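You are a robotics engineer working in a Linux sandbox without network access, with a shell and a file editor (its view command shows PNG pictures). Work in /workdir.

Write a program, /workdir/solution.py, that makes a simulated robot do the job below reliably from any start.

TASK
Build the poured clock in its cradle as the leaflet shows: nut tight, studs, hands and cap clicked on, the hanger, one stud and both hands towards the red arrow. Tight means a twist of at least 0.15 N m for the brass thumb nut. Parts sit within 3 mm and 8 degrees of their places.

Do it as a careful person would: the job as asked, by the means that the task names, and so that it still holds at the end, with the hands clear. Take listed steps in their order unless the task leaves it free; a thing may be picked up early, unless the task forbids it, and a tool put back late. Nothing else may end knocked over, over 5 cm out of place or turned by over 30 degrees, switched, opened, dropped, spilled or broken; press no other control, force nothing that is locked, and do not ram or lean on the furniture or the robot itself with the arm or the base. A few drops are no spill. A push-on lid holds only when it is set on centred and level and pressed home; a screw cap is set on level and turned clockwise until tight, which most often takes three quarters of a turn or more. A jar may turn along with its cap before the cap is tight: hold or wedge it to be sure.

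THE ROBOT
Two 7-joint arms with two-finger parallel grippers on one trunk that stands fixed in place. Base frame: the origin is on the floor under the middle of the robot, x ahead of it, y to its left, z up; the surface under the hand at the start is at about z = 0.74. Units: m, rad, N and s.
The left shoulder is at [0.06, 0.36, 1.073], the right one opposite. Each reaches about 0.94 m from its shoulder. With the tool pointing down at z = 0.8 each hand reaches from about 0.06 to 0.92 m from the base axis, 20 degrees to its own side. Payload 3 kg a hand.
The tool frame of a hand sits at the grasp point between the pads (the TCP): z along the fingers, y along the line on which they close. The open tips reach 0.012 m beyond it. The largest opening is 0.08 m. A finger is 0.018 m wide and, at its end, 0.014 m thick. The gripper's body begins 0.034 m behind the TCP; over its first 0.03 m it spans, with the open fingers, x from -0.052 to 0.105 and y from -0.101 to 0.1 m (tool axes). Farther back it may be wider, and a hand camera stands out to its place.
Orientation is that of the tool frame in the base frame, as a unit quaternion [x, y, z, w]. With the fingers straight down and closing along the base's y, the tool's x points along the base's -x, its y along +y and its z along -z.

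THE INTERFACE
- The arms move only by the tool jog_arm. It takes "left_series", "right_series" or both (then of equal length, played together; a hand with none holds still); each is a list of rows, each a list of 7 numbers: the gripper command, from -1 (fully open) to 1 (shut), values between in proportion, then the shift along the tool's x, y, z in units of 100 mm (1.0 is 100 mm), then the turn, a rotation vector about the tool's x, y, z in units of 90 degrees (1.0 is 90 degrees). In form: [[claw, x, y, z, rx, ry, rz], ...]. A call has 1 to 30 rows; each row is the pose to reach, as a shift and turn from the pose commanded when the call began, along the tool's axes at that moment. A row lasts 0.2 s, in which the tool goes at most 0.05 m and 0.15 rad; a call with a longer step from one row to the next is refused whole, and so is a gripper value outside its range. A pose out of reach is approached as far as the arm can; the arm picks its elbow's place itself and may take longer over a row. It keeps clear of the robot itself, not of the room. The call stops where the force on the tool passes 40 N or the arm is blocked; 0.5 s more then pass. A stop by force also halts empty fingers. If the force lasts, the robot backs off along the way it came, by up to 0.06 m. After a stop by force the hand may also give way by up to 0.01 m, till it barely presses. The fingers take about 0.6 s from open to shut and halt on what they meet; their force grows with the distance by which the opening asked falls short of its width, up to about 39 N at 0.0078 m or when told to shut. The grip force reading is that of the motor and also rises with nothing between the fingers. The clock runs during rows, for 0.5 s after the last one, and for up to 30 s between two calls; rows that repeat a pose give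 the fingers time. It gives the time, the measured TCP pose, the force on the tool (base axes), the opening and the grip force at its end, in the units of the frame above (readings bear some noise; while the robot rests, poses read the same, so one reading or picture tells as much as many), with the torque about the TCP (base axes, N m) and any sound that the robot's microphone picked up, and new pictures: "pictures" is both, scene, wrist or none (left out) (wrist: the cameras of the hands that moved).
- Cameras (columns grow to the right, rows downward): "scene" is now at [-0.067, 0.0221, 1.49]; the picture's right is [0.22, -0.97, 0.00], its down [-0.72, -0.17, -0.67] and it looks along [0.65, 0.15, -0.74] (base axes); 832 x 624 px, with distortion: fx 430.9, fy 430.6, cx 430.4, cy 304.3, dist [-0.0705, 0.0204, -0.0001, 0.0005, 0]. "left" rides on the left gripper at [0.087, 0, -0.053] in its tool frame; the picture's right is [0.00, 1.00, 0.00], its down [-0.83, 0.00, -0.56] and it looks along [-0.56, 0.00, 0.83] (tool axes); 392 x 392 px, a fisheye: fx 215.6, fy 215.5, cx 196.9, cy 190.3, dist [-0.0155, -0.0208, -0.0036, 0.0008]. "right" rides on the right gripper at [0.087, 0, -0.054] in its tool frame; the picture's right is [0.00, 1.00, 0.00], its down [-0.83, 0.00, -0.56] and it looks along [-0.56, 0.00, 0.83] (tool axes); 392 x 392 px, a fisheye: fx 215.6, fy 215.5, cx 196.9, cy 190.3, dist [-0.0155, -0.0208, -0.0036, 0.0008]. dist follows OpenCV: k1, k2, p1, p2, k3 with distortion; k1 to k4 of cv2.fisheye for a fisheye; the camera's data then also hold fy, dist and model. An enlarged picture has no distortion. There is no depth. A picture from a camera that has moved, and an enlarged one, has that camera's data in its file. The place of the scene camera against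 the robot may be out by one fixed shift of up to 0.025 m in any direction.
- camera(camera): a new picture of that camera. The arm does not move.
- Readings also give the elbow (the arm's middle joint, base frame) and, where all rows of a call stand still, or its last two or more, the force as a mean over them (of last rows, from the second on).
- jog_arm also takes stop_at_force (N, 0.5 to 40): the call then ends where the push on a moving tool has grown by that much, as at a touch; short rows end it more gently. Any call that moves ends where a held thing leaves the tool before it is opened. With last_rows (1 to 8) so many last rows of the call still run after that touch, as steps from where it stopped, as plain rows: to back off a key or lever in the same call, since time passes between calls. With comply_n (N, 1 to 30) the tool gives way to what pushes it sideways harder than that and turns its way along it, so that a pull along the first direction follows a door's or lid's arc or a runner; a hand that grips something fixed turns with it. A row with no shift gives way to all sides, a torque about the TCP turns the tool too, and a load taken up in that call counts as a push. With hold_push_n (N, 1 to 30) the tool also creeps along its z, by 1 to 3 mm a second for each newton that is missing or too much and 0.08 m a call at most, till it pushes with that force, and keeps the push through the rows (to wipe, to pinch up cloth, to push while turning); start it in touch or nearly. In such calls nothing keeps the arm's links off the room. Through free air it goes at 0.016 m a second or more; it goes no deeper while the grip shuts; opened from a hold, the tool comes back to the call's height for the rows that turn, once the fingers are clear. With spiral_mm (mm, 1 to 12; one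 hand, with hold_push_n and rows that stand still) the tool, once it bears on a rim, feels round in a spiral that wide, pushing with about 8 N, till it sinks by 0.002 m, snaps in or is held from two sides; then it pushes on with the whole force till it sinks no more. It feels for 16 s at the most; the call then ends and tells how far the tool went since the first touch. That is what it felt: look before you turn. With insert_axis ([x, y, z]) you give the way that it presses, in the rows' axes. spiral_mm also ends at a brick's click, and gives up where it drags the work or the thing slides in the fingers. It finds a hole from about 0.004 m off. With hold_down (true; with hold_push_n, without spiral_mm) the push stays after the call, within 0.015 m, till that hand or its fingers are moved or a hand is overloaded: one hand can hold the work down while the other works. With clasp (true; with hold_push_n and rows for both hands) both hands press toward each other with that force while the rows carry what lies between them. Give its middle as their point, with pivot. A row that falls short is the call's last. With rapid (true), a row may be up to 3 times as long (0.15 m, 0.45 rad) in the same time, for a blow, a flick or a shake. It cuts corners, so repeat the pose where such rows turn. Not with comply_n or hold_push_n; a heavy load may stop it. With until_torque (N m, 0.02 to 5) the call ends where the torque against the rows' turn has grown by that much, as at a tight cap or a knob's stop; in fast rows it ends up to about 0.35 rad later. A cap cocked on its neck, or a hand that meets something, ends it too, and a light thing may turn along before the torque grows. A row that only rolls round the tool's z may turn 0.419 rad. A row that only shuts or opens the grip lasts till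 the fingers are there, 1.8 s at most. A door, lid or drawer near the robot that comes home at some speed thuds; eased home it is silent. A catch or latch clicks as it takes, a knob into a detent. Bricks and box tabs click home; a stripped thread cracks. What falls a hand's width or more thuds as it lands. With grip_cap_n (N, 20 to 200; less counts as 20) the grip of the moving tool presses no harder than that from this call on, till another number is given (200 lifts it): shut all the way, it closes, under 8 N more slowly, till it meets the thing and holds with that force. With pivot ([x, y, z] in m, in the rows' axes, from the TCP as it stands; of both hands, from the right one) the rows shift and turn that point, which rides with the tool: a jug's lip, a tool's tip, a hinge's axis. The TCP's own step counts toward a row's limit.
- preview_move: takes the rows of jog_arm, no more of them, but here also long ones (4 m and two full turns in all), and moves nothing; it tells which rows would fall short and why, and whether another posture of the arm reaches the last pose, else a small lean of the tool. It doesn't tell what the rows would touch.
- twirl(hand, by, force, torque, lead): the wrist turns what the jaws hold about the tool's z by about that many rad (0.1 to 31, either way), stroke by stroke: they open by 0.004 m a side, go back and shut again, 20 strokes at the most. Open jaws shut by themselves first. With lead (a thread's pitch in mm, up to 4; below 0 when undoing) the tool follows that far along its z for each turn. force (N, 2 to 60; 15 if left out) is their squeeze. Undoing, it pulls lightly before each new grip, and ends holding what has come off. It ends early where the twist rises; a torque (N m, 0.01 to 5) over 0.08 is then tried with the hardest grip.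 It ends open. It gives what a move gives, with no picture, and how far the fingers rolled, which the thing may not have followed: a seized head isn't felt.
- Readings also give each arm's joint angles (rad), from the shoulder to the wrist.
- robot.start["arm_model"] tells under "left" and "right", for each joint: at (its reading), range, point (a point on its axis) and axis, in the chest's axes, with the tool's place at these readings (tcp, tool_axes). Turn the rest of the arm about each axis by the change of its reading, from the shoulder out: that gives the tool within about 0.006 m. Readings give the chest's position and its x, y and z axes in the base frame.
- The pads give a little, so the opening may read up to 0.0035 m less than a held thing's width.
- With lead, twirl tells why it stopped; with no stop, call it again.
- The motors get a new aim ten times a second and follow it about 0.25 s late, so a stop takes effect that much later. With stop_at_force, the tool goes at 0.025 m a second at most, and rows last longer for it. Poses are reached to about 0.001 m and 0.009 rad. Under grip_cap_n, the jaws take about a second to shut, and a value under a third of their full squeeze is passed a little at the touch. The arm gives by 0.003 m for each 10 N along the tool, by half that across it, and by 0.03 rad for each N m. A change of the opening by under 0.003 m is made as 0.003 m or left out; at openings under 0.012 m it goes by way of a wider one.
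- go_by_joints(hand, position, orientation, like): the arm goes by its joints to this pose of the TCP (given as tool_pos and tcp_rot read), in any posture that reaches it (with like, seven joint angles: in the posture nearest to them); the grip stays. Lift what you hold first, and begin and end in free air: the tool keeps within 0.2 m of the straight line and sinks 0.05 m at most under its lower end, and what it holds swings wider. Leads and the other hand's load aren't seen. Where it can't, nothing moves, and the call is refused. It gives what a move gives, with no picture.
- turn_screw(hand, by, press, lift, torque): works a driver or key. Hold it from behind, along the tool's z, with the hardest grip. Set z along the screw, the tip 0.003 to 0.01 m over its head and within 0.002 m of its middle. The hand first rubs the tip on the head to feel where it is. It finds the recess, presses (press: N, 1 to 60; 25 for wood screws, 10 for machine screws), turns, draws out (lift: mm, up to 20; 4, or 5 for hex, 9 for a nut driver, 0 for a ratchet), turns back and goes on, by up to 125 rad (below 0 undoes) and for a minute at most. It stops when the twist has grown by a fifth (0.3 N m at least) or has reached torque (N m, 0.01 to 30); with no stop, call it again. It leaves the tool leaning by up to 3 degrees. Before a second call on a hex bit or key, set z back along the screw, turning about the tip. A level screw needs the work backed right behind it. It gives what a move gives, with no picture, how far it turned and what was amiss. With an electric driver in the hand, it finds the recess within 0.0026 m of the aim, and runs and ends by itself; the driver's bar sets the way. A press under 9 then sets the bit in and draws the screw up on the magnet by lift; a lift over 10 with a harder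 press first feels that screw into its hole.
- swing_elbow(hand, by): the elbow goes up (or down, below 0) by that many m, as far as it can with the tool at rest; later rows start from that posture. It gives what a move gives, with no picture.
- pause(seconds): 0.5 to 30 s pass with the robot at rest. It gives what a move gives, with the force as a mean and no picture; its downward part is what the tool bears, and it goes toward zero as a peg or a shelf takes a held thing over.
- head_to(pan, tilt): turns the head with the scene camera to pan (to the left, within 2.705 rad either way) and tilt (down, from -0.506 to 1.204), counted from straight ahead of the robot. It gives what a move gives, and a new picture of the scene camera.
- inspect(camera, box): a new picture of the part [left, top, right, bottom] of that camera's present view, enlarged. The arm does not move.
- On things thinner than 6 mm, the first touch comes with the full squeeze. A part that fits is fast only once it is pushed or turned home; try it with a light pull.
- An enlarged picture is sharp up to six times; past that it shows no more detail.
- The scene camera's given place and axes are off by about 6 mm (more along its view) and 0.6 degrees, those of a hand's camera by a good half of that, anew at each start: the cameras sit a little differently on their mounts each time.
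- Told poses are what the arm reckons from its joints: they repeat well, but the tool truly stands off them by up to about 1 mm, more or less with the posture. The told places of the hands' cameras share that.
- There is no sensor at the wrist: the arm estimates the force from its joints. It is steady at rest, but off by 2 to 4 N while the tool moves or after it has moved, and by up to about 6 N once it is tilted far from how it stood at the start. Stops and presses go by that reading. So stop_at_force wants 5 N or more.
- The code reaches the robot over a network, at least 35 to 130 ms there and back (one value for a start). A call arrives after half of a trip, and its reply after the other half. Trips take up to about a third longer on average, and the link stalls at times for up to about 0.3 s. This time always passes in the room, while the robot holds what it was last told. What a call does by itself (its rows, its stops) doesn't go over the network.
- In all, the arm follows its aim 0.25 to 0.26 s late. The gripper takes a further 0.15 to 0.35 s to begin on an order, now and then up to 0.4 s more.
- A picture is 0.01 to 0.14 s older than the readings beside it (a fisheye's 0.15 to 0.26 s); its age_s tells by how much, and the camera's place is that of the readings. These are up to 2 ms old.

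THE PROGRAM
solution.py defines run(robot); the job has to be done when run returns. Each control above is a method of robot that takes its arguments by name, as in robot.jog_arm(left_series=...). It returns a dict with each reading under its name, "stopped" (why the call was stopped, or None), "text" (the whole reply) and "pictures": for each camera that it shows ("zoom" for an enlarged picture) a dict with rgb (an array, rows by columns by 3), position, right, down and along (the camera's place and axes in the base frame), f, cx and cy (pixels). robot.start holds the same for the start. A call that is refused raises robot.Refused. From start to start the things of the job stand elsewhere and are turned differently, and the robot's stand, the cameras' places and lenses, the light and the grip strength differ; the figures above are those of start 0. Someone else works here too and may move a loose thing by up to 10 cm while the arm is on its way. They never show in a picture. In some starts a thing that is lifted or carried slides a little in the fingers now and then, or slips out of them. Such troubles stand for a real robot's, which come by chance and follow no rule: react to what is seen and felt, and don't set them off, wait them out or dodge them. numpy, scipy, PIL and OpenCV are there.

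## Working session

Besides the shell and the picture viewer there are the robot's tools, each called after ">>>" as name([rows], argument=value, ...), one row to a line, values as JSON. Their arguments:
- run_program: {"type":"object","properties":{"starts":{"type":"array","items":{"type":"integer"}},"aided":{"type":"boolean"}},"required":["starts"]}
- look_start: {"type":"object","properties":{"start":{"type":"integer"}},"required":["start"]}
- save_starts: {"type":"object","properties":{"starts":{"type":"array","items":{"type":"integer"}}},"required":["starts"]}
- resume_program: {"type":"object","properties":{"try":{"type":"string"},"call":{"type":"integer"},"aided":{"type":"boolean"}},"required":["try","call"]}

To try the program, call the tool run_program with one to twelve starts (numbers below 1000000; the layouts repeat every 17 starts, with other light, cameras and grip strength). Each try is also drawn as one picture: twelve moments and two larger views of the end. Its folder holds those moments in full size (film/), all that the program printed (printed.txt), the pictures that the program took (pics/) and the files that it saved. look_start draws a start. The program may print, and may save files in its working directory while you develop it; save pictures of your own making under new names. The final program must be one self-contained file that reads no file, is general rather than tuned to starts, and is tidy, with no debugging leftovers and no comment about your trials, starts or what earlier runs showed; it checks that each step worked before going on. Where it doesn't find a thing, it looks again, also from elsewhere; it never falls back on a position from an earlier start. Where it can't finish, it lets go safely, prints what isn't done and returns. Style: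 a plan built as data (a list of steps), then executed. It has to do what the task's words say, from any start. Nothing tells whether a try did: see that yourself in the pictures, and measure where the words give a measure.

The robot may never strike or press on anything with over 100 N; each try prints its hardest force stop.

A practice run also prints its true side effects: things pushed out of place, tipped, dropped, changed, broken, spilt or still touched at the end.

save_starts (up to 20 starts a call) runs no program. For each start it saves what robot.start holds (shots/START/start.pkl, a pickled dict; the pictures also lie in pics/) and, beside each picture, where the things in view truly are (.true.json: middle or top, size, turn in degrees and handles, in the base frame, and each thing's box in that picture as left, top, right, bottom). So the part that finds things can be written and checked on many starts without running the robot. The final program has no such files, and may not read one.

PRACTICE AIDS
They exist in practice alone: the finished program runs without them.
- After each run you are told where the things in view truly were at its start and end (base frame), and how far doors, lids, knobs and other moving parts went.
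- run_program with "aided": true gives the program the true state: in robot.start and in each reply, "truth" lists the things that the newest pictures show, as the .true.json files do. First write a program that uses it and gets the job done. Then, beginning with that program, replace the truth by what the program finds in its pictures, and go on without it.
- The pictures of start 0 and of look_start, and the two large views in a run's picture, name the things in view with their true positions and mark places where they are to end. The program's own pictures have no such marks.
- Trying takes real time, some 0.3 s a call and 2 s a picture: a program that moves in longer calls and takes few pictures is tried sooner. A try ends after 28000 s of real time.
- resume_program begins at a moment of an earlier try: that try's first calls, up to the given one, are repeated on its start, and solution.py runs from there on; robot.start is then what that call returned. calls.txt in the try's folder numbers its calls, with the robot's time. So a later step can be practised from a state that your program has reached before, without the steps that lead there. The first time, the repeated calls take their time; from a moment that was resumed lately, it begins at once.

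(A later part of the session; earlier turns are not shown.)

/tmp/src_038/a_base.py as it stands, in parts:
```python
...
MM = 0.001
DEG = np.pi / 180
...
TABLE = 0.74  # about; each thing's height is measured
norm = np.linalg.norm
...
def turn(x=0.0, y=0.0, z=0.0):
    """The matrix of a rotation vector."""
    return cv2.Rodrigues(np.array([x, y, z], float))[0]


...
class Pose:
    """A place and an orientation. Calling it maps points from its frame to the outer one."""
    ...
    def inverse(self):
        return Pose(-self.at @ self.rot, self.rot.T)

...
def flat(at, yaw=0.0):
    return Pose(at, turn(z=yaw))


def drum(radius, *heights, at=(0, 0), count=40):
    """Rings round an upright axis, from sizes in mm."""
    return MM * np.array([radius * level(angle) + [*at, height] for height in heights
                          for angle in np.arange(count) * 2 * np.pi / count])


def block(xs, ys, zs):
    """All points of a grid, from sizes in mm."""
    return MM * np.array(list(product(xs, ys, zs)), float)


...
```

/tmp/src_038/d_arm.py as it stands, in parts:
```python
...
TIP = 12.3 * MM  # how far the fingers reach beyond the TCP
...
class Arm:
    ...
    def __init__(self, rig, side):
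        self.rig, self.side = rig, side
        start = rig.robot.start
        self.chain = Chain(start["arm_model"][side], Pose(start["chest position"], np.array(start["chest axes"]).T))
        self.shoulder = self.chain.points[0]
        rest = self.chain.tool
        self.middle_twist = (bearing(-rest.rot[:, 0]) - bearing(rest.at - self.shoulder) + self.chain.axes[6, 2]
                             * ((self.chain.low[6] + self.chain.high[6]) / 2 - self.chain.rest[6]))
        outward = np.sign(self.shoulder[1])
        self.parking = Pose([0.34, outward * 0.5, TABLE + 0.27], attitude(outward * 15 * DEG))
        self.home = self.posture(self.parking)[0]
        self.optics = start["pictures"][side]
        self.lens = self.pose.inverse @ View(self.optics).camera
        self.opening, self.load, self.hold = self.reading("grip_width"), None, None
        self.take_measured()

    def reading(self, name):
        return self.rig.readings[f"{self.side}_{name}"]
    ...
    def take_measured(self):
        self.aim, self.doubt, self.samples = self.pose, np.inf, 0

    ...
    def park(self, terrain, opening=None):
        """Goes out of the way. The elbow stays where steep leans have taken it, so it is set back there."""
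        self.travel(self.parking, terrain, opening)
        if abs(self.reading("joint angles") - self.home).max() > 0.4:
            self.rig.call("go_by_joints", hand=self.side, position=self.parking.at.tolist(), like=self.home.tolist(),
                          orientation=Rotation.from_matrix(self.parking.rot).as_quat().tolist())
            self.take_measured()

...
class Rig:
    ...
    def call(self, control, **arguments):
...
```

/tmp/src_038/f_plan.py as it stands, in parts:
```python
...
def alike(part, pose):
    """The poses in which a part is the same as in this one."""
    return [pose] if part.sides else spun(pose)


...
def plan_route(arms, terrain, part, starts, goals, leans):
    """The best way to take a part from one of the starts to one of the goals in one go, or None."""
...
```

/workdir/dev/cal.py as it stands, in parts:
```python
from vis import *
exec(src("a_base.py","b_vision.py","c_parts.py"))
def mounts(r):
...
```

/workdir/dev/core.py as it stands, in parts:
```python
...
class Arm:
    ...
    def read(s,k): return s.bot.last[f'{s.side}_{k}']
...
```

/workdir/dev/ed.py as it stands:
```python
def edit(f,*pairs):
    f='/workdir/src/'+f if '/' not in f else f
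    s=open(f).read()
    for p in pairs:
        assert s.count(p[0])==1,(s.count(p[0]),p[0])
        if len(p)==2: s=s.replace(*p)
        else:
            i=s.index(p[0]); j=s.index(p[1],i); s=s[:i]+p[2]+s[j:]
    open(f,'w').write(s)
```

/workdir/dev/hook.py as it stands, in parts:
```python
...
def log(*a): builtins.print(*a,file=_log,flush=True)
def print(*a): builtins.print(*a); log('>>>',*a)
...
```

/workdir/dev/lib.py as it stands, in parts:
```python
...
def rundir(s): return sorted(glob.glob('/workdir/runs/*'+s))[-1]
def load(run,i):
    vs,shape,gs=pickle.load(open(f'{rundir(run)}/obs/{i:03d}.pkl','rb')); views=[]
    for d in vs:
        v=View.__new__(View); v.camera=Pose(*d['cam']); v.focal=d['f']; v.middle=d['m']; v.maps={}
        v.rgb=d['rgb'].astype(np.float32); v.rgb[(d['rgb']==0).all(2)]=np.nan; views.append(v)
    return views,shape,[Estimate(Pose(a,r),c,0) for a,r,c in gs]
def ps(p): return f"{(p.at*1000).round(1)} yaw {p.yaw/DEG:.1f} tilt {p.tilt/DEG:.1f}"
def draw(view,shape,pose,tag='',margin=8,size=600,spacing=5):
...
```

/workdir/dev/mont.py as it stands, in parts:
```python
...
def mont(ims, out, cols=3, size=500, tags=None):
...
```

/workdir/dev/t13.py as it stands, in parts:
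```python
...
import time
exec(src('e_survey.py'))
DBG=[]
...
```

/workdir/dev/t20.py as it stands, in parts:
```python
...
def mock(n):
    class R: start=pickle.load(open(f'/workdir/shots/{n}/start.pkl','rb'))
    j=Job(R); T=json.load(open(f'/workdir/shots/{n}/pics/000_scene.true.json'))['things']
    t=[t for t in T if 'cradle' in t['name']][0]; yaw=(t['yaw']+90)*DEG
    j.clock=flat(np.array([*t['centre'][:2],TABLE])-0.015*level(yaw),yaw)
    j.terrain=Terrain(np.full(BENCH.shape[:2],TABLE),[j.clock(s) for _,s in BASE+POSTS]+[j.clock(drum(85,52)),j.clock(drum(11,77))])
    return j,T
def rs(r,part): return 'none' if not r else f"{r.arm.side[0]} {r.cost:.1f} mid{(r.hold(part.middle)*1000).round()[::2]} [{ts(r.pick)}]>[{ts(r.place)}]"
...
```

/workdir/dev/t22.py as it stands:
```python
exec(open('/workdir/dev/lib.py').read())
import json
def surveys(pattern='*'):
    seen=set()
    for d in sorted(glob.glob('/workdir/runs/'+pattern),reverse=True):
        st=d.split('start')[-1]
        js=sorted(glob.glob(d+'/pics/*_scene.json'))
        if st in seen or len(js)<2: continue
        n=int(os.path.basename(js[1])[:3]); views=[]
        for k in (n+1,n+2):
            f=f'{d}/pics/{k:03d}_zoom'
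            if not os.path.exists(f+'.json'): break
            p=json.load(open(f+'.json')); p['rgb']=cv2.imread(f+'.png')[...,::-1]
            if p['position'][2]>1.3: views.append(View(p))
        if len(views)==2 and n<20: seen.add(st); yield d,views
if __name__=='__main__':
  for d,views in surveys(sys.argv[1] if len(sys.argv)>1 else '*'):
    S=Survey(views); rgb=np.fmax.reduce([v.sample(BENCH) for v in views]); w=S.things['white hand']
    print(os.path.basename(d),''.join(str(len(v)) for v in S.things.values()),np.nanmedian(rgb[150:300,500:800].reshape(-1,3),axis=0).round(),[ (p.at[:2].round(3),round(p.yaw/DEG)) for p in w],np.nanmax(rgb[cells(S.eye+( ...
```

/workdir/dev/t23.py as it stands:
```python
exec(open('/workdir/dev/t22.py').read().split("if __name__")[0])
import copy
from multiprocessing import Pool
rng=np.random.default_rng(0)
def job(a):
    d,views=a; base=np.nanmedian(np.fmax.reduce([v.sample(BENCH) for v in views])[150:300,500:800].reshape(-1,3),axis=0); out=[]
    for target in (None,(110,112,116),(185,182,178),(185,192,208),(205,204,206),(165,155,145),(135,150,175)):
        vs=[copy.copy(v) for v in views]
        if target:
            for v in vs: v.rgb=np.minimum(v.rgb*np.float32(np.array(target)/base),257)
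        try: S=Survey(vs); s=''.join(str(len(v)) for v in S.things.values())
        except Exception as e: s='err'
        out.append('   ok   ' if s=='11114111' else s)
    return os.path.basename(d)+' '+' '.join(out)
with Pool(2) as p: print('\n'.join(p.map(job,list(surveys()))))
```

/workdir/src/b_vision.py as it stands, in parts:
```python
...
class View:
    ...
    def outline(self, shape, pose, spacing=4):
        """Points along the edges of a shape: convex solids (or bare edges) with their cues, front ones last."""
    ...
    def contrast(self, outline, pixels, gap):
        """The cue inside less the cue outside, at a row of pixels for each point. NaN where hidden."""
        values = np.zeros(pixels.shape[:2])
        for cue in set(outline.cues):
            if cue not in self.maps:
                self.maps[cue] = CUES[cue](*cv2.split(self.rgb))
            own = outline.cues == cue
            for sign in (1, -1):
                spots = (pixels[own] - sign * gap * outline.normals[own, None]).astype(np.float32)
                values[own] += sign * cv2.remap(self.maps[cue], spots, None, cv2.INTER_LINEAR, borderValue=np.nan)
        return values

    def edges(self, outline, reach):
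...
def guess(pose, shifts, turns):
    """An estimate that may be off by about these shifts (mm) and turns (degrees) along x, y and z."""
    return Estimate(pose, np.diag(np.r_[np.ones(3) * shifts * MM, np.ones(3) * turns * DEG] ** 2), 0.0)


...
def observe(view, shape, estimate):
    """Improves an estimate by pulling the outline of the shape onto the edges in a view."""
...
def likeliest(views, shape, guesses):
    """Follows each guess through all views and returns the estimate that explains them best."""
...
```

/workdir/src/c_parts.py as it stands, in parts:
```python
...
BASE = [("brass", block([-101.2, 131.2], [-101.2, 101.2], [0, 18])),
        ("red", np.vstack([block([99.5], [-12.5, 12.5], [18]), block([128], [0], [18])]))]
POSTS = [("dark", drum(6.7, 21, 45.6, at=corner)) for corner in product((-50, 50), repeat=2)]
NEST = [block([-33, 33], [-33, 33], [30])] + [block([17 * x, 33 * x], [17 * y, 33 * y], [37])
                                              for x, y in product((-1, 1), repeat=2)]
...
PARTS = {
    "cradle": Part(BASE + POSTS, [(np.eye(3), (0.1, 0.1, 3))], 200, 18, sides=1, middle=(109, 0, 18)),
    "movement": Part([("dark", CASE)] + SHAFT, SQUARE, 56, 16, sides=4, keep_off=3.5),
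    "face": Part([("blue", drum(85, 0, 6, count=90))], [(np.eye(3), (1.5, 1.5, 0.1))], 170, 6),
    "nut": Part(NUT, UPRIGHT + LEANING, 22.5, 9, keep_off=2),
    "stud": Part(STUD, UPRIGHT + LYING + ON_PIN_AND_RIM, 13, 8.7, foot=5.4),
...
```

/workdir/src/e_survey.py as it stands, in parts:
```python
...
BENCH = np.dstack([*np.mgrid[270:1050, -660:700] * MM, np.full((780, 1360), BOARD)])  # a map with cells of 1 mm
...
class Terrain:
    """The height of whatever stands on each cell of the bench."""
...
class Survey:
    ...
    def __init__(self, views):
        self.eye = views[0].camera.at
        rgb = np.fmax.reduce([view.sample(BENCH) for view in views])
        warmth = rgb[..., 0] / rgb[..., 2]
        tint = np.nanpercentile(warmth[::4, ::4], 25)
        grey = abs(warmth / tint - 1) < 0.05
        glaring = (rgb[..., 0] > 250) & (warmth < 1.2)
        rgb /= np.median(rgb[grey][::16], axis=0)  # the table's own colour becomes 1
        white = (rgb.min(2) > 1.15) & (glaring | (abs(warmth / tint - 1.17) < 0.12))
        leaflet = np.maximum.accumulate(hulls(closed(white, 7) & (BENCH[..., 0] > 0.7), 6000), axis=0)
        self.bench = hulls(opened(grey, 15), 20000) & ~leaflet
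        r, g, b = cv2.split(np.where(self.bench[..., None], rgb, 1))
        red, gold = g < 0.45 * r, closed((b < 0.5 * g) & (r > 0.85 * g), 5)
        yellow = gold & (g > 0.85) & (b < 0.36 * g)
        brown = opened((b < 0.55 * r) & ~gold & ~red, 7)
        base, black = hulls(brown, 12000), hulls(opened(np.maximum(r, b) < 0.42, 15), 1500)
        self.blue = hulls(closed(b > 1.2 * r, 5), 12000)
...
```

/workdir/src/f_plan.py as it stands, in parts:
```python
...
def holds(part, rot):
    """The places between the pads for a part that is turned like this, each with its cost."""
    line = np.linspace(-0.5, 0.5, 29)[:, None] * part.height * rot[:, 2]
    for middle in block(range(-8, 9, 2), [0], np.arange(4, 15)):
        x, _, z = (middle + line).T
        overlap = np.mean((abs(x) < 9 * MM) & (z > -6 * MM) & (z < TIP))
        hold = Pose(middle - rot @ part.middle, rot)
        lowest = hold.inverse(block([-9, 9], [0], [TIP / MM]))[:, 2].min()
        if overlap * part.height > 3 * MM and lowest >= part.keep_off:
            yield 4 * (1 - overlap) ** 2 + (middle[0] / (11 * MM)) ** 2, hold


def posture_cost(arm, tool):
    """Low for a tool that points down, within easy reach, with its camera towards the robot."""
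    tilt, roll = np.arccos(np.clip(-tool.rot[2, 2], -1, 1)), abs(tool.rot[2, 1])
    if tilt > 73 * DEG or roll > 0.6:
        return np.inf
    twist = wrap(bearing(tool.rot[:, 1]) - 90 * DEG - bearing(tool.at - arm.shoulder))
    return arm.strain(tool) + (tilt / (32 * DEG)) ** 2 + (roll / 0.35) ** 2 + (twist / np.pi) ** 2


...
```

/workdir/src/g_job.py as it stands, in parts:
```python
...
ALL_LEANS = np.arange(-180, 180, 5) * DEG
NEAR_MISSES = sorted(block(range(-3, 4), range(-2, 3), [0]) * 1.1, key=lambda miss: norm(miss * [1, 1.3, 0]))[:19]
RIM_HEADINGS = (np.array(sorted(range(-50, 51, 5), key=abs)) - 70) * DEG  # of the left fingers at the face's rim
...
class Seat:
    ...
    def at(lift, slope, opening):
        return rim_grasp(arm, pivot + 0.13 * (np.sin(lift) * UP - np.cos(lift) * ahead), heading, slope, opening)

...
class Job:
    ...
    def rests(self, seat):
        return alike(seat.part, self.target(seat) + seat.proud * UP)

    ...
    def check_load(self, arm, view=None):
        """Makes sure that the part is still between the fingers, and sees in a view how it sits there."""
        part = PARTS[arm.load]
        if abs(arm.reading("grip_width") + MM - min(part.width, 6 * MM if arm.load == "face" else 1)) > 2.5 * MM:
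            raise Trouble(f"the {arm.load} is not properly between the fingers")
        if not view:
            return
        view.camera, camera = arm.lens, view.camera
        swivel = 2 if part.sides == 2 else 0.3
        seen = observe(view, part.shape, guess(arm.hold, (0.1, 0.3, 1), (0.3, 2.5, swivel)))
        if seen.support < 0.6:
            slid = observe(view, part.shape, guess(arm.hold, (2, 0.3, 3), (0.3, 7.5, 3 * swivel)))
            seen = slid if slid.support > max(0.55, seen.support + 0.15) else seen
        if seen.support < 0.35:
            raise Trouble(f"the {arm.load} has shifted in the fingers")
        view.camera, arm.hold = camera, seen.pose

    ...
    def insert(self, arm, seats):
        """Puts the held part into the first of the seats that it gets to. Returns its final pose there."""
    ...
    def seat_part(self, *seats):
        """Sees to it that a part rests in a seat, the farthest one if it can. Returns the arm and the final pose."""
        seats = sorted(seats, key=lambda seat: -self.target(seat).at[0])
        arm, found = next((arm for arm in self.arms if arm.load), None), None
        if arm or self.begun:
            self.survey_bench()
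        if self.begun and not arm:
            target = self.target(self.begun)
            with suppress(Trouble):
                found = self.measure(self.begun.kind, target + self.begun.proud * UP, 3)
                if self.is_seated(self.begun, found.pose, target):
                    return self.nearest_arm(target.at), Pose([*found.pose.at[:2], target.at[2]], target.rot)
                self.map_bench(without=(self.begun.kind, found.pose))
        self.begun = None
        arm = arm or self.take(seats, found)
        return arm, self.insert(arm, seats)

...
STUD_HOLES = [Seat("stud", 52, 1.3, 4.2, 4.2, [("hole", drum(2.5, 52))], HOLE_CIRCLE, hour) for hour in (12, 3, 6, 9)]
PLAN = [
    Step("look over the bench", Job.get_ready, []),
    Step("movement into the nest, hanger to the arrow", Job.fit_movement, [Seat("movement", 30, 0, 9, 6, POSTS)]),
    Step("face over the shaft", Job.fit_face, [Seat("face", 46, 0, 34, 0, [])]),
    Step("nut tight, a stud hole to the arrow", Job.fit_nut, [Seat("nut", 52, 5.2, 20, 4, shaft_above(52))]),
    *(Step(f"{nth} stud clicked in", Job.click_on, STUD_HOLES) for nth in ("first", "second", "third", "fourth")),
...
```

View /tmp/m.png

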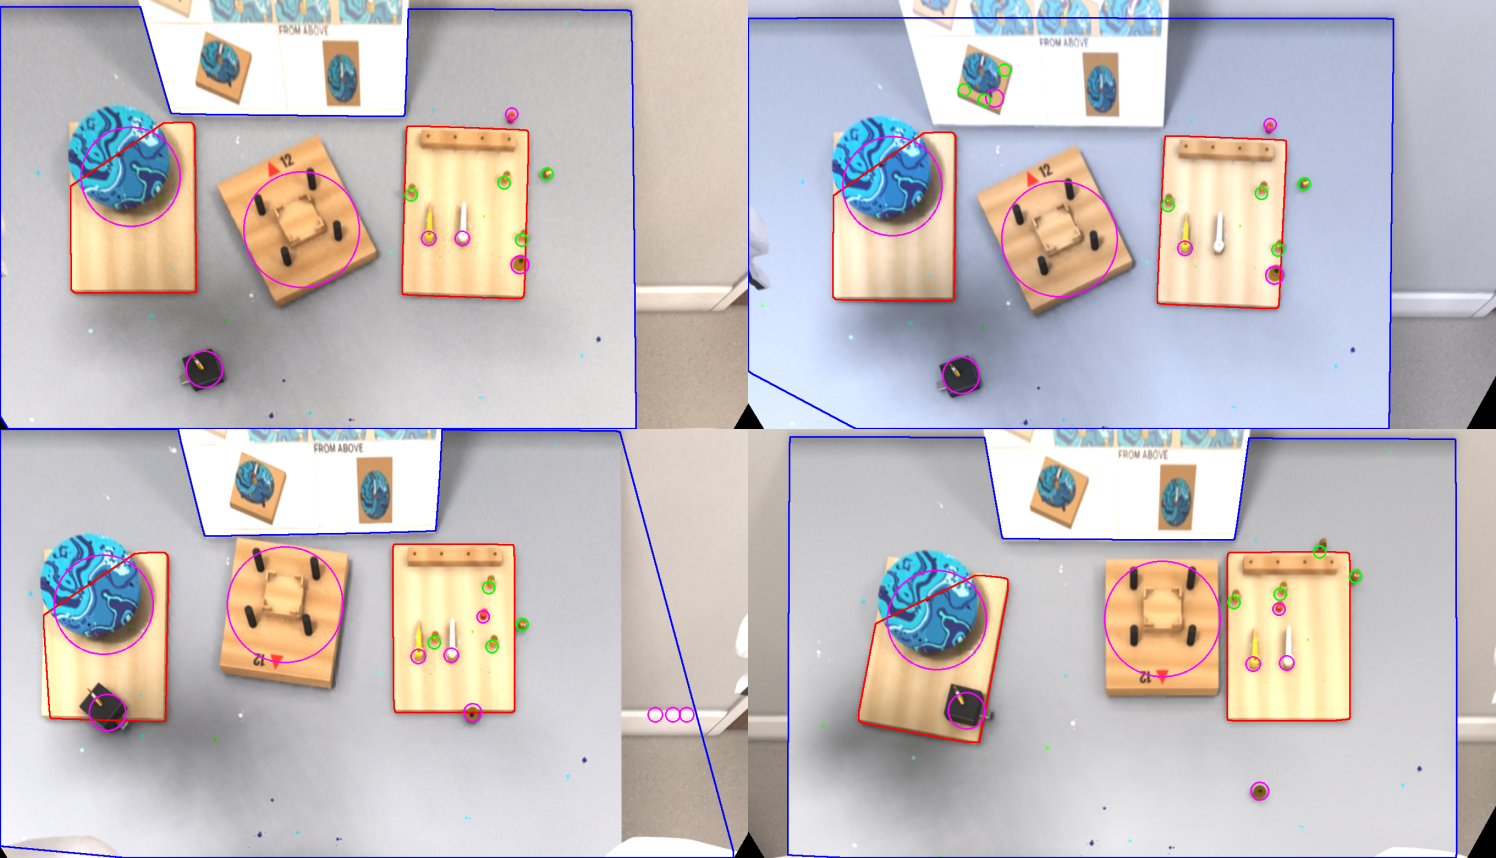

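```bash
cd /workdir; cat > /tmp/e4.py <<'E'
import sys; sys.path.insert(0,'/workdir/dev')
from ed import edit
edit('e_survey.py',('''(rgb[..., 0] > 250) & (warmth < 1.2)''','''(rgb.max(2) > 250) & (abs(warmth - 1) < 0.2)'''))
edit('b_vision.py',('''borderValue=np.nan)
        return values
''','''borderValue=np.nan)
        return np.where(outline.cues[:, None] == "white", abs(values), values)  # shaded white may be the darker side
'''))
edit('f_plan.py',('''        overlap = np.mean((abs(x)''','''def posture_cost''','''        inside = np.min([9 * MM - abs(x), z + 6 * MM, TIP - z], axis=0)
        hold = Pose(middle - rot @ part.middle, rot)
        lowest = hold.inverse(block([-9, 9], [0], [TIP / MM]))[:, 2].min()
        if np.mean(inside > 0) * part.height > 2.5 * MM and lowest >= part.keep_off:
            yield 4 * (1 - np.clip(inside / (2 * MM), 0, 1).mean()) ** 2 + (middle[0] / (11 * MM)) ** 2, hold


'''),('''np.arange(4, 15)''','''np.arange(4, 14, 0.7)'''))
edit('g_job.py',('''        swivel = 2 if''','''            seen = slid''','''        sight_line = arm.hold.inverse(arm.lens.at) - part.middle
        end_on = abs(sight_line[2]) > 0.9 * norm(sight_line)  # then the outline does not tell the tilt
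        turns = np.array([0.3, 0.1 if end_on else 2.5, 2 if part.sides == 2 else 0.3])
        seen = observe(view, part.shape, guess(arm.hold, (0.1, 0.3, 1), turns))
        if seen.support < 0.6:
            slid = observe(view, part.shape, guess(arm.hold, (2, 0.3, 3), turns * [1, 3, 3]))
'''),
('''sorted(block(range(-3, 4), range(-2, 3), [0]) * 1.1, key=lambda miss: norm(miss * [1, 1.3, 0]))[:19]''',
 '''sorted(block(range(-4, 5), range(-2, 3), [0]) * 1.1, key=lambda miss: norm(miss * [1, 1.4, 0]))[:31]'''))
edit('d_arm.py',('''            self.rig.call("go_by_joints"''','''            self.take_measured()

    def lower''','''            with suppress(Trouble):
                self.rig.call("go_by_joints", hand=self.side, position=self.parking.at.tolist(), like=self.home.tolist(),
                              orientation=Rotation.from_matrix(self.parking.rot).as_quat().tolist())
'''))
E
python3 /tmp/e4.py; python3 dev/t23.py 2>&1 | grep -v "ok *ok *ok *ok *ok *ok *ok"; cat > /tmp/v4.py <<'E'
exec(open('/workdir/dev/lib.py').read())
import re
ims=[]
for run in ('038_start0','039_start5','039_start8','034_start4'):
  for l in open(rundir(run)+'/log.txt'):
    m=re.match(r'\s+obs(\d+) (\S+) s(\S+) (.*?) d\[',l)
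    if not m or not os.path.exists(f'{rundir(run)}/obs/{int(m[1]):03d}.pkl'): continue
    i=int(m[1]); vs,sh,gs=load(run,i)
    if any(c=='white' for c,_ in sh):
        b=likeliest(vs,sh,gs); print(run[-6:],i,m[2][:12],m[3],re.sub(' +',' ',m[4]),'|',f'{b.support:.2f}',ps(b.pose))
for i in (88,96):
    vs,sh,gs=load('039_start8',i)
    for s,t in (((0.1,0.3,1),(0.3,0.1,0.3)),((2,0.3,3),(0.3,0.3,0.9))):
        b=observe(vs[0],sh,guess(gs[0].pose,s,t)); print(i,ps(gs[0].pose),f'{b.support:.2f}',ps(b.pose)); ims.append(draw(vs[0],sh,b.pose,size=350))
mont(ims,'/tmp/m.png',4,350)
E
python3 /tmp/v4.py
```

```text
039_start8    ok    11114101 11114101    ok    11126111 11114101 11114101
038_start0    ok       ok       ok       ok    11114141    ok       ok   
035_start1    ok       ok       ok    11129101 011312102    ok       ok   
027_start4    ok       ok       ok       ok    11114121    ok       ok   
026_start29    ok       ok       ok       ok    11135111    ok       ok   
026_start27    ok       ok       ok       ok    11114121    ok       ok   
026_start25    ok       ok       ok       ok    11114121    ok       ok   
026_start22    ok       ok       ok       ok    11126111    ok       ok   
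026_start18    ok       ok       ok    11127101 11127111    ok       ok   
025_start11    ok       ok       ok       ok    11114141    ok       ok   
start0 90 identify<mea 0.95 [ 621.5 -145. 757.6] yaw -0.0 tilt 0.6 | 0.95 [ 621.5 -145.   757.6] yaw -0.0 tilt 0.6
start0 92 sight<pick 0.88 [ 623.5 -143.5 758.6] yaw -0.1 tilt 1.4 | 0.89 [ 623.5 -143.6  758.5] yaw -0.1 tilt 1.4
start0 93 sight<pick 0.93 [ 623.6 -145.4 758. ] yaw 0.0 tilt 2.3 | 0.93 [ 623.6 -145.4  758. ] yaw 0.0 tilt 2.3
start0 94 check_load<s 0.63 [ 0.1 0.1 11.6] yaw -0.7 tilt 179.4 | 0.70 [ 0.1  0.1 11.6] yaw -0.7 tilt 179.4
start0 96 check_load<s 0.80 [ 0.2 0.2 10.9] yaw -0.9 tilt 179.9 | 0.82 [ 0.2  0.2 10.9] yaw -0.9 tilt 179.9
start0 98 glance<click 0.78 [710. 155.8 813.4] yaw 171.3 tilt 0.2 | 0.78 [709.9 155.8 813.4] yaw 171.3 tilt 0.2
start0 105 sight<insert 0.77 [711.7 151.8 814.4] yaw 173.2 tilt 0.0 | 0.80 [711.7 151.7 814.5] yaw 173.3 tilt 0.0
start0 107 sight<insert 0.71 [711.3 153.8 813.3] yaw 172.9 tilt 0.0 | 0.72 [711.4 153.8 813.3] yaw 172.9 tilt 0.0
start5 88 identify<mea 0.93 [ 664.5 -301.9 757.8] yaw -2.6 tilt 0.3 | 0.93 [ 664.5 -301.9  757.8] yaw -2.6 tilt 0.3
start5 90 sight<pick 0.90 [ 665. -303.4 758. ] yaw -2.6 tilt 1.4 | 0.91 [ 665.  -303.4  758. ] yaw -2.6 tilt 1.4
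start5 91 sight<pick 0.89 [ 665.1 -301.7 757. ] yaw -2.6 tilt 2.0 | 0.89 [ 665.1 -301.7  757. ] yaw -2.6 tilt 2.1
start5 92 check_load<s 0.72 [ 0.3 0.3 12.3] yaw -179.7 tilt 179.4 | 0.76 [ 0.3  0.2 12.2] yaw -179.7 tilt 179.4
start5 94 check_load<s 0.86 [ 0.3 0.4 12.2] yaw -179.7 tilt 179.3 | 0.86 [ 0.3  0.4 12.2] yaw -179.7 tilt 179.3
start5 96 glance<click 0.87 [746.5 -12.5 811.2] yaw 90.2 tilt 6.5 | 0.86 [746.5 -12.5 811.2] yaw 90.9 tilt 5.7
start5 102 sight<insert 0.86 [747.8 -14.3 814.2] yaw 89.0 tilt 0.0 | 0.85 [747.8 -14.3 814.2] yaw 89.0 tilt 0.0
start5 104 sight<insert 0.51 [746.8 -12. 812.6] yaw 89.0 tilt 0.0 | 0.52 [746.8 -12.  812.6] yaw 89.0 tilt 0.0
start8 108 identify<mea 0.95 [ 663.2 -184.2 757.4] yaw 0.5 tilt 0.5 | 0.95 [ 663.2 -184.1  757.4] yaw 0.5 tilt 0.6
start8 110 sight<pick 0.86 [ 663.7 -185.7 757.4] yaw 0.5 tilt 2.1 | 0.87 [ 663.7 -185.3  757.2] yaw 0.5 tilt 2.3
start8 111 sight<pick 0.81 [ 663.7 -183.9 756.6] yaw 0.6 tilt 2.5 | 0.81 [ 663.7 -183.9  756.6] yaw 0.6 tilt 2.5
start8 112 check_load<s 0.31 [ 4.7 0.8 16.3] yaw 175.7 tilt 163.4 | 0.77 [ 4.4  0.2 13. ] yaw -179.1 tilt 160.3
start8 113 check_load<s 0.39 [ 6.6 0.1 17.5] yaw 171.2 tilt 148.4 | 0.64 [ 6.9  0.2 14.5] yaw -179.2 tilt 163.0
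start8 114 check_load<s 0.20 [ 4.8 0.2 16.3] yaw 179.9 tilt 164.7 | 0.77 [ 4.4  0.1 13. ] yaw -179.1 tilt 160.3
start8 115 check_load<s 0.40 [ 6.8 0. 17.4] yaw 171.3 tilt 148.4 | 0.62 [ 6.9  0.1 14.7] yaw -179.2 tilt 163.1
start8 116 identify<mea 0.07 [559.3 488.6 748.1] yaw -5.3 tilt 1.0 | 0.07 [559.1 487.3 749.3] yaw -6.0 tilt 0.4
start8 118 identify<mea 0.79 [460.4 1. 740.3] yaw 44.4 tilt 1.1 | 0.79 [460.4   1.  740.3] yaw 44.4 tilt 1.1
start4 10 identify<mea 0.94 [ 620.5 -244.7 758.4] yaw -0.1 tilt 0.7 | 0.94 [ 620.5 -244.7  758.4] yaw -0.1 tilt 0.7
start4 12 sight<pick 0.74 [ 621.7 -247. 758. ] yaw -0.0 tilt 0.9 | 0.74 [ 621.7 -247.   758. ] yaw -0.0 tilt 0.9
start4 13 sight<pick 0.87 [ 622. -244.6 757. ] yaw -0.0 tilt 1.0 | 0.87 [ 622.  -244.6  757. ] yaw -0.0 tilt 1.0
start4 14 check_load<s 0.82 [-2.4 0.2 12.3] yaw 179.9 tilt 179.8 | 0.85 [-2.4  0.2 12.3] yaw 179.9 tilt 179.8
start4 16 check_load<s 0.80 [-2.3 0.2 12.3] yaw -179.9 tilt 179.9 | 0.82 [-2.3  0.2 12.3] yaw -179.9 tilt 179.9
start4 18 glance<click 0.64 [710.1 40.1 810.3] yaw -164.8 tilt 0.1 | 0.64 [710.1  40.1 810.2] yaw -164.8 tilt 0.0
start4 19 glance<click 0.71 [708. 38.9 810.1] yaw -166.3 tilt 0.1 | 0.71 [708.   38.9 810.1] yaw -166.3 tilt 0.1
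start4 25 sight<insert 0.46 [709.6 38.9 812.1] yaw -166.4 tilt 0.0 | 0.46 [709.6  38.9 812.1] yaw -166.4 tilt 0.0
start4 27 sight<insert 0.51 [709.4 39.4 812.3] yaw -166.4 tilt 0.0 | 0.51 [709.4  39.4 812.3] yaw -166.4 tilt 0.0
88 [-8.6  0.  12.5] yaw 180.0 tilt 110.0 0.49 [-8.5  0.2 13.1] yaw 180.0 tilt 110.0
88 [-8.6  0.  12.5] yaw 180.0 tilt 110.0 0.47 [-14.4   0.1  18.2] yaw 180.0 tilt 110.1
96 [-8.1  0.  12.2] yaw 180.0 tilt 110.0 0.48 [-8.   0.2 12.1] yaw -180.0 tilt 110.0
96 [-8.1  0.  12.2] yaw 180.0 tilt 110.0 0.47 [-13.9   0.1  17.1] yaw -179.9 tilt 110.1
```

View /tmp/m.png

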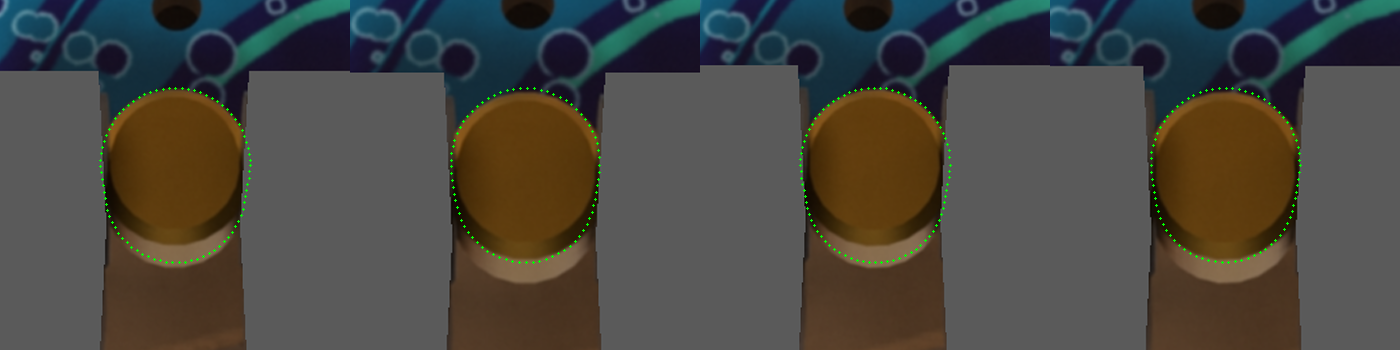

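```bash
cd /workdir; cat > /tmp/e5.py <<'E'
import sys; sys.path.insert(0,'/workdir/dev')
from ed import edit
edit('e_survey.py',('''(rgb.max(2) > 250) & (abs(warmth - 1) < 0.2)''','''rgb.min(2) > 232'''),
('''(rgb.min(2) > 1.15) & (glaring | (abs(warmth / tint - 1.17) < 0.12))''','''glaring | (rgb.min(2) > 1.15) & (abs(warmth / tint - 1.17) < 0.12)'''))
E
python3 /tmp/e5.py; python3 dev/t23.py 2>&1 | grep -v "ok *ok *ok *ok *ok *ok *ok"; cat > /tmp/v5.py <<'E'
exec(open('/workdir/dev/t20.py').read().split("if __name__")[0])
j,T=mock(8)
for kind,start,goal in (('white hand',flat([0.46,0,TABLE],0.7),PLAN[9].seats[0]),('white hand',flat([0.66,-0.2,TABLE+0.0172],0),PLAN[9].seats[0]),('yellow hand',flat([0.56,-0.2,TABLE],2),PLAN[8].seats[0]),
   ('stud',flat([0.66,-0.2,TABLE+0.0054],0),STUD_HOLES[0]),('stud',Pose([0.46,0,TABLE+0.0064],turn(z=0.7)@turn(y=90*DEG)),STUD_HOLES[1]),('stud',Pose([0.46,0,TABLE+0.0064],turn(z=0.7)@turn(y=90*DEG)),STUD_HOLES[2]),
   ('stud',Pose([0.6,-0.2,TABLE+0.00475],turn(z=2.7)@turn(y=48*DEG)),STUD_HOLES[2]),('cap',flat([0.66,-0.2,TABLE],0),PLAN[10].seats[0]),('nut',flat([0.66,-0.2,TABLE],0),PLAN[3].seats[0]),('movement',flat([0.5,0.2,TABLE],0),PLAN[1].seats[0])):
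    part=PARTS[kind]; t=time.time()
    if kind=='movement': j.terrain=Terrain(np.full(BENCH.shape[:2],TABLE),[j.clock(s) for _,s in BASE+POSTS]+[j.clock(s) for s in NEST])
    if kind=='nut': j.terrain=Terrain(np.full(BENCH.shape[:2],TABLE),[j.clock(drum(85,52))])
    r=plan_route(j.arms,j.terrain,part,alike(part,start),j.rests(goal),ALL_LEANS); print(kind,rs(r,part),f'{time.time()-t:.1f}s')
E
python3 /tmp/v5.py
```

```text
039_start8    ok    11114101    ok       ok    11126111 11114101 11114101
039_start5    ok       ok       ok       ok    11114131    ok       ok   
038_start2    ok       ok       ok       ok    11114121    ok       ok   
038_start0    ok       ok       ok       ok    11114131    ok       ok   
035_start1    ok       ok       ok    11114121 01127112 11114101    ok   
027_start4    ok       ok       ok       ok    11114121    ok       ok   
026_start29    ok       ok       ok       ok    11135111    ok       ok   
026_start27    ok       ok       ok       ok    11114141    ok       ok   
026_start25    ok       ok       ok       ok    11114121    ok       ok   
026_start24    ok       ok       ok       ok    11114131    ok       ok   
026_start23    ok       ok       ok       ok    11114121    ok       ok   
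026_start22    ok       ok       ok       ok    11126111    ok       ok   
026_start18    ok       ok       ok       ok    11127111    ok       ok   
025_start11    ok       ok       ok       ok    11114121    ok       ok   
white hand none 0.6s
white hand none 0.2s
yellow hand none 0.4s
stud l 1.3 mid[ 4. 10.] [hd -45 ln -15 rl 0]>[hd -14 ln -15 rl 0] 0.9s
stud none 4.1s
stud l 7.4 mid[-4. 11.] [hd -140 ln -20 rl 0]>[hd -134 ln 70 rl 0] 4.1s
stud l 2.4 mid[-4. 10.] [hd -25 ln -18 rl 0]>[hd -119 ln 30 rl 0] 2.6s
cap r 2.5 mid[ 6. 12.] [hd 15 ln -15 rl 0]>[hd 31 ln -15 rl 0] 2.3s
nut r 1.8 mid[ 6. 11.] [hd 15 ln -15 rl 0]>[hd 31 ln -15 rl 0] 0.5s
movement l 0.8 mid[0. 8.] [hd -90 ln 0 rl 0]>[hd -14 ln 0 rl 0] 0.5s
```

```bash
cd /workdir; sed -i 's/j.clock(drum(11,77))\]/j.clock(drum(11,61)),j.clock(drum(2,77))]/' dev/t20.py; python3 /tmp/v5.py | head -3
```

```text
white hand l 2.9 mid[ 0. 11.] [hd -140 ln 0 rl 0]>[hd -104 ln 0 rl 0] 0.3s
white hand r 2.9 mid[ 6. 10.] [hd 0 ln -20 rl 0]>[hd 76 ln -20 rl 0] 0.2s
yellow hand l 2.6 mid[ 0. 11.] [hd -65 ln 0 rl 0]>[hd -104 ln 0 rl 0] 0.2s
```

```bash
cd /workdir; dev/mk 10 7
```

```text
(no output)
```

>>> run_program(starts=[6,7,9,10], aided=true)

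```text
start 6: the program ran to its end; ended at 105 s after 51 calls; force stops 1, the hardest at 40 N; side effects: ck movement is still touched; picture: runs/040_start6/film.png
truly, at the start (base frame, m): clock cradle middle [0.686, -0.07, 0.763], turned 90.0 degrees; black clock movement middle [0.539, 0.274, 0.773], turned 166.0 degrees; poured clock face middle [0.7, 0.333, 0.782], turned -100.0 degrees; brass thumb nut middle [0.395, -0.247, 0.744], turned -66.0 degrees; brass hour stud middle [0.785, -0.42, 0.747], turned -42.0 degrees; short yellow hand middle [0.64, -0.235, 0.759], turned -90.0 degrees; long white hand middle [0.649, -0.295, 0.759], turned -90.0 degrees; clock hand board middle [0.678, -0.3, 0.749], turned -90.0 degrees; clock face board middle [0.651, 0.342, 0.759], turned -100.0 degrees
truly, at the end (base frame, m): clock cradle middle [0.686, -0.072, 0.763], turned 90.0 degrees; black clock movement middle [0.453, -0.006, 0.764], turned 125.0 degrees; poured clock face middle [0.7, 0.333, 0.782], turned -100.0 degrees; brass thumb nut middle [0.395, -0.247, 0.744], turned -66.0 degrees; brass hour stud middle [0.842, -0.361, 0.746], turned 92.0 degrees; brass hour stud middle [0.738, -0.201, 0.756], turned -161.0 degrees; brass hour stud middle [0.752, -0.285, 0.756], turned 69.0 degrees; brass hour stud middle [0.785, -0.42, 0.747], turned -42.0 degrees; short yellow hand middle [0.64, -0.235, 0.759], turned -90.0 degrees; long white hand middle [0.649, -0.295, 0.759], turned -90.0 degrees; red centre cap middle [0.724, -0.281, 0.753], turned -14.0 degrees; clock hand board middle [0.678, -0.3, 0.749], turned -90.0 degrees; clock face board middle [0.651, 0.342, 0.759], turned -100.0 degrees
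movement into the nest, hanger to the arrow: the left arm was stopped: stopped in row 4 (left hand): the held thing left the tool; the commanded pose is now the measured one
movement into the nest, hanger to the arrow: the left arm fell short
movement into the nest, hanger to the arrow: the left arm fell short
movement into the nest, hanger to the arrow: the left arm fell short
movement into the nest, hanger to the arrow: the left arm fell short
movement into the nest, hanger to the arrow: the left arm fell short
movement into the nest, hanger to the arrow: the left arm was stopped: stopped in row 5 (left hand): the force on the tool passed its limit at 40 N (the readings are from after the stop); the commanded pose is now the measured one
Not done: movement into the nest, hanger to the arrow; face over the shaft; nut tight, a stud hole to the arrow; first stud clicked in; second stud clicked in; third stud clicked in; fourth stud clicked in; yellow hand clicked on, to the arrow; white hand clicked on, to the arrow; cap clicked on

start 7: the program ran to its end; ended at 1025 s after 457 calls; force stops 0; side effects: none; picture: runs/040_start7/film.png
truly, at the start (base frame, m): clock cradle middle [0.641, 0.084, 0.763], turned -114.0 degrees; black clock movement middle [0.35, 0.275, 0.764], turned 46.0 degrees; poured clock face middle [0.728, 0.35, 0.782], turned -90.0 degrees; brass thumb nut middle [0.545, -0.333, 0.753], turned 19.0 degrees; brass hour stud middle [0.719, -0.198, 0.756], turned 24.0 degrees; brass hour stud middle [0.757, -0.333, 0.756], turned 119.0 degrees; brass hour stud middle [0.645, -0.149, 0.756], turned -38.0 degrees; brass hour stud middle [0.789, -0.35, 0.756], turned 89.0 degrees; short yellow hand middle [0.637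, -0.178, 0.759], turned -92.0 degrees; long white hand middle [0.645, -0.238, 0.759], turned -92.0 degrees; red centre cap middle [0.634, -0.287, 0.753], turned 179.0 degrees; clock hand board middle [0.673, -0.244, 0.749], turned -92.0 degrees; clock face board middle [0.678, 0.35, 0.759], turned -90.0 degrees; clock leaflet middle [0.949, 0.057, 0.873], turned -90.0 degrees
truly, at the end (base frame, m): clock cradle middle [0.641, 0.084, 0.763], turned -114.0 degrees; black clock movement middle [0.635, 0.086, 0.794], turned -114.0 degrees; poured clock face middle [0.626, 0.09, 0.789], turned -113.0 degrees; brass thumb nut middle [0.626, 0.09, 0.796], turned 37.0 degrees; brass hour stud middle [0.654, 0.156, 0.794], turned 48.0 degrees; brass hour stud middle [0.598, 0.025, 0.794], turned 156.0 degrees; brass hour stud middle [0.691, 0.063, 0.794], turned -73.0 degrees; brass hour stud middle [0.561, 0.118, 0.794], turned 39.0 degrees; short yellow hand middle [0.643, 0.082, 0.805], turned -115.0 degrees; long white hand middle [0.651, 0.079, 0.811], turned -113.0 degrees; red centre cap middle [0.626, 0.09, 0.818], turned -146.0 degrees
The clock is built.

start 9: the program ran to its end; ended at 1135 s after 556 calls; force stops 0; side effects: none; picture: runs/040_start9/film.png
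truly, at the start (base frame, m): clock cradle middle [0.697, -0.054, 0.763], turned 77.0 degrees; black clock movement middle [0.53, 0.182, 0.773], turned 7.0 degrees; poured clock face middle [0.728, 0.262, 0.782], turned -89.0 degrees; brass thumb nut middle [0.527, -0.252, 0.753], turned -3.0 degrees; brass hour stud middle [0.692, -0.357, 0.756], turned -123.0 degrees; brass hour stud middle [0.738, -0.37, 0.756], turned 172.0 degrees; brass hour stud middle [0.684, -0.323, 0.756], turned 32.0 degrees; short yellow hand middle [0.627, -0.297, 0.759], turned -93.0 degrees; long white hand middle [0.633, -0.357, 0.759], turned -93.0 degrees; red centre cap middle [0.745, -0.337, 0.753], turned -70.0 degrees; clock face board middle [0.678, 0.261, 0.759], turned -89.0 degrees; clock hand board middle [0.661, -0.364, 0.749], turned -93.0 degrees
truly, at the end (base frame, m): clock cradle middle [0.698, -0.054, 0.763], turned 77.0 degrees; black clock movement middle [0.703, -0.056, 0.794], turned 77.0 degrees; poured clock face middle [0.711, -0.058, 0.789], turned -103.0 degrees; brass thumb nut middle [0.711, -0.058, 0.796], turned -5.0 degrees; brass hour stud middle [0.727, 0.011, 0.794], turned -91.0 degrees; brass hour stud middle [0.642, -0.042, 0.794], turned 163.0 degrees; brass hour stud middle [0.695, -0.128, 0.794], turned -103.0 degrees; brass hour stud middle [0.78, -0.074, 0.794], turned 94.0 degrees; short yellow hand middle [0.694, -0.055, 0.805], turned 79.0 degrees; long white hand middle [0.685, -0.052, 0.811], turned 77.0 degrees; red centre cap middle [0.711, -0.058, 0.818], turned -40.0 degrees; clock hand board middle [0.661, -0.364, 0.749], turned -93.0 degrees
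movement into the nest, hanger to the arrow: the movement does not go into its place
The clock is built.

start 10: the program ran to its end; ended at 1027 s after 463 calls; force stops 0; side effects: none; picture: runs/040_start10/film.png
truly, at the start (base frame, m): clock cradle middle [0.638, 0.122, 0.763], turned -5.0 degrees; black clock movement middle [0.562, 0.411, 0.77], turned 97.0 degrees; poured clock face middle [0.781, 0.493, 0.782], turned -91.0 degrees; brass thumb nut middle [0.529, -0.141, 0.753], turned -79.0 degrees; brass hour stud middle [0.62, -0.19, 0.756], turned -174.0 degrees; brass hour stud middle [0.7, -0.062, 0.756], turned -64.0 degrees; brass hour stud middle [0.745, -0.128, 0.756], turned 147.0 degrees; brass hour stud middle [0.841, -0.243, 0.747], turned -142.0 degrees; short yellow hand middle [0.64, -0.085, 0.759], turned -90.0 degrees; long white hand middle [0.649, -0.145, 0.759], turned -90.0 degrees; red centre cap middle [0.712, -0.209, 0.753], turned -26.0 degrees; clock hand board middle [0.678, -0.15, 0.749], turned -90.0 degrees; clock face board middle [0.731, 0.494, 0.759], turned -91.0 degrees; clock leaflet middle [0.943, 0.15, 0.873], turned -90.0 degrees
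truly, at the end (base frame, m): clock cradle middle [0.638, 0.123, 0.763], turned -5.0 degrees; black clock movement middle [0.637, 0.117, 0.794], turned -5.0 degrees; poured clock face middle [0.637, 0.108, 0.789], turned -95.0 degrees; brass thumb nut middle [0.636, 0.108, 0.796], turned -82.0 degrees; brass hour stud middle [0.708, 0.102, 0.794], turned -155.0 degrees; brass hour stud middle [0.644, 0.179, 0.794], turned -80.0 degrees; brass hour stud middle [0.63, 0.038, 0.794], turned 171.0 degrees; brass hour stud middle [0.566, 0.115, 0.794], turned -98.0 degrees; short yellow hand middle [0.638, 0.126, 0.805], turned -4.0 degrees; long white hand middle [0.639, 0.135, 0.811], turned -6.0 degrees; red centre cap middle [0.636, 0.108, 0.818], turned -4.0 degrees
The clock is built.
```

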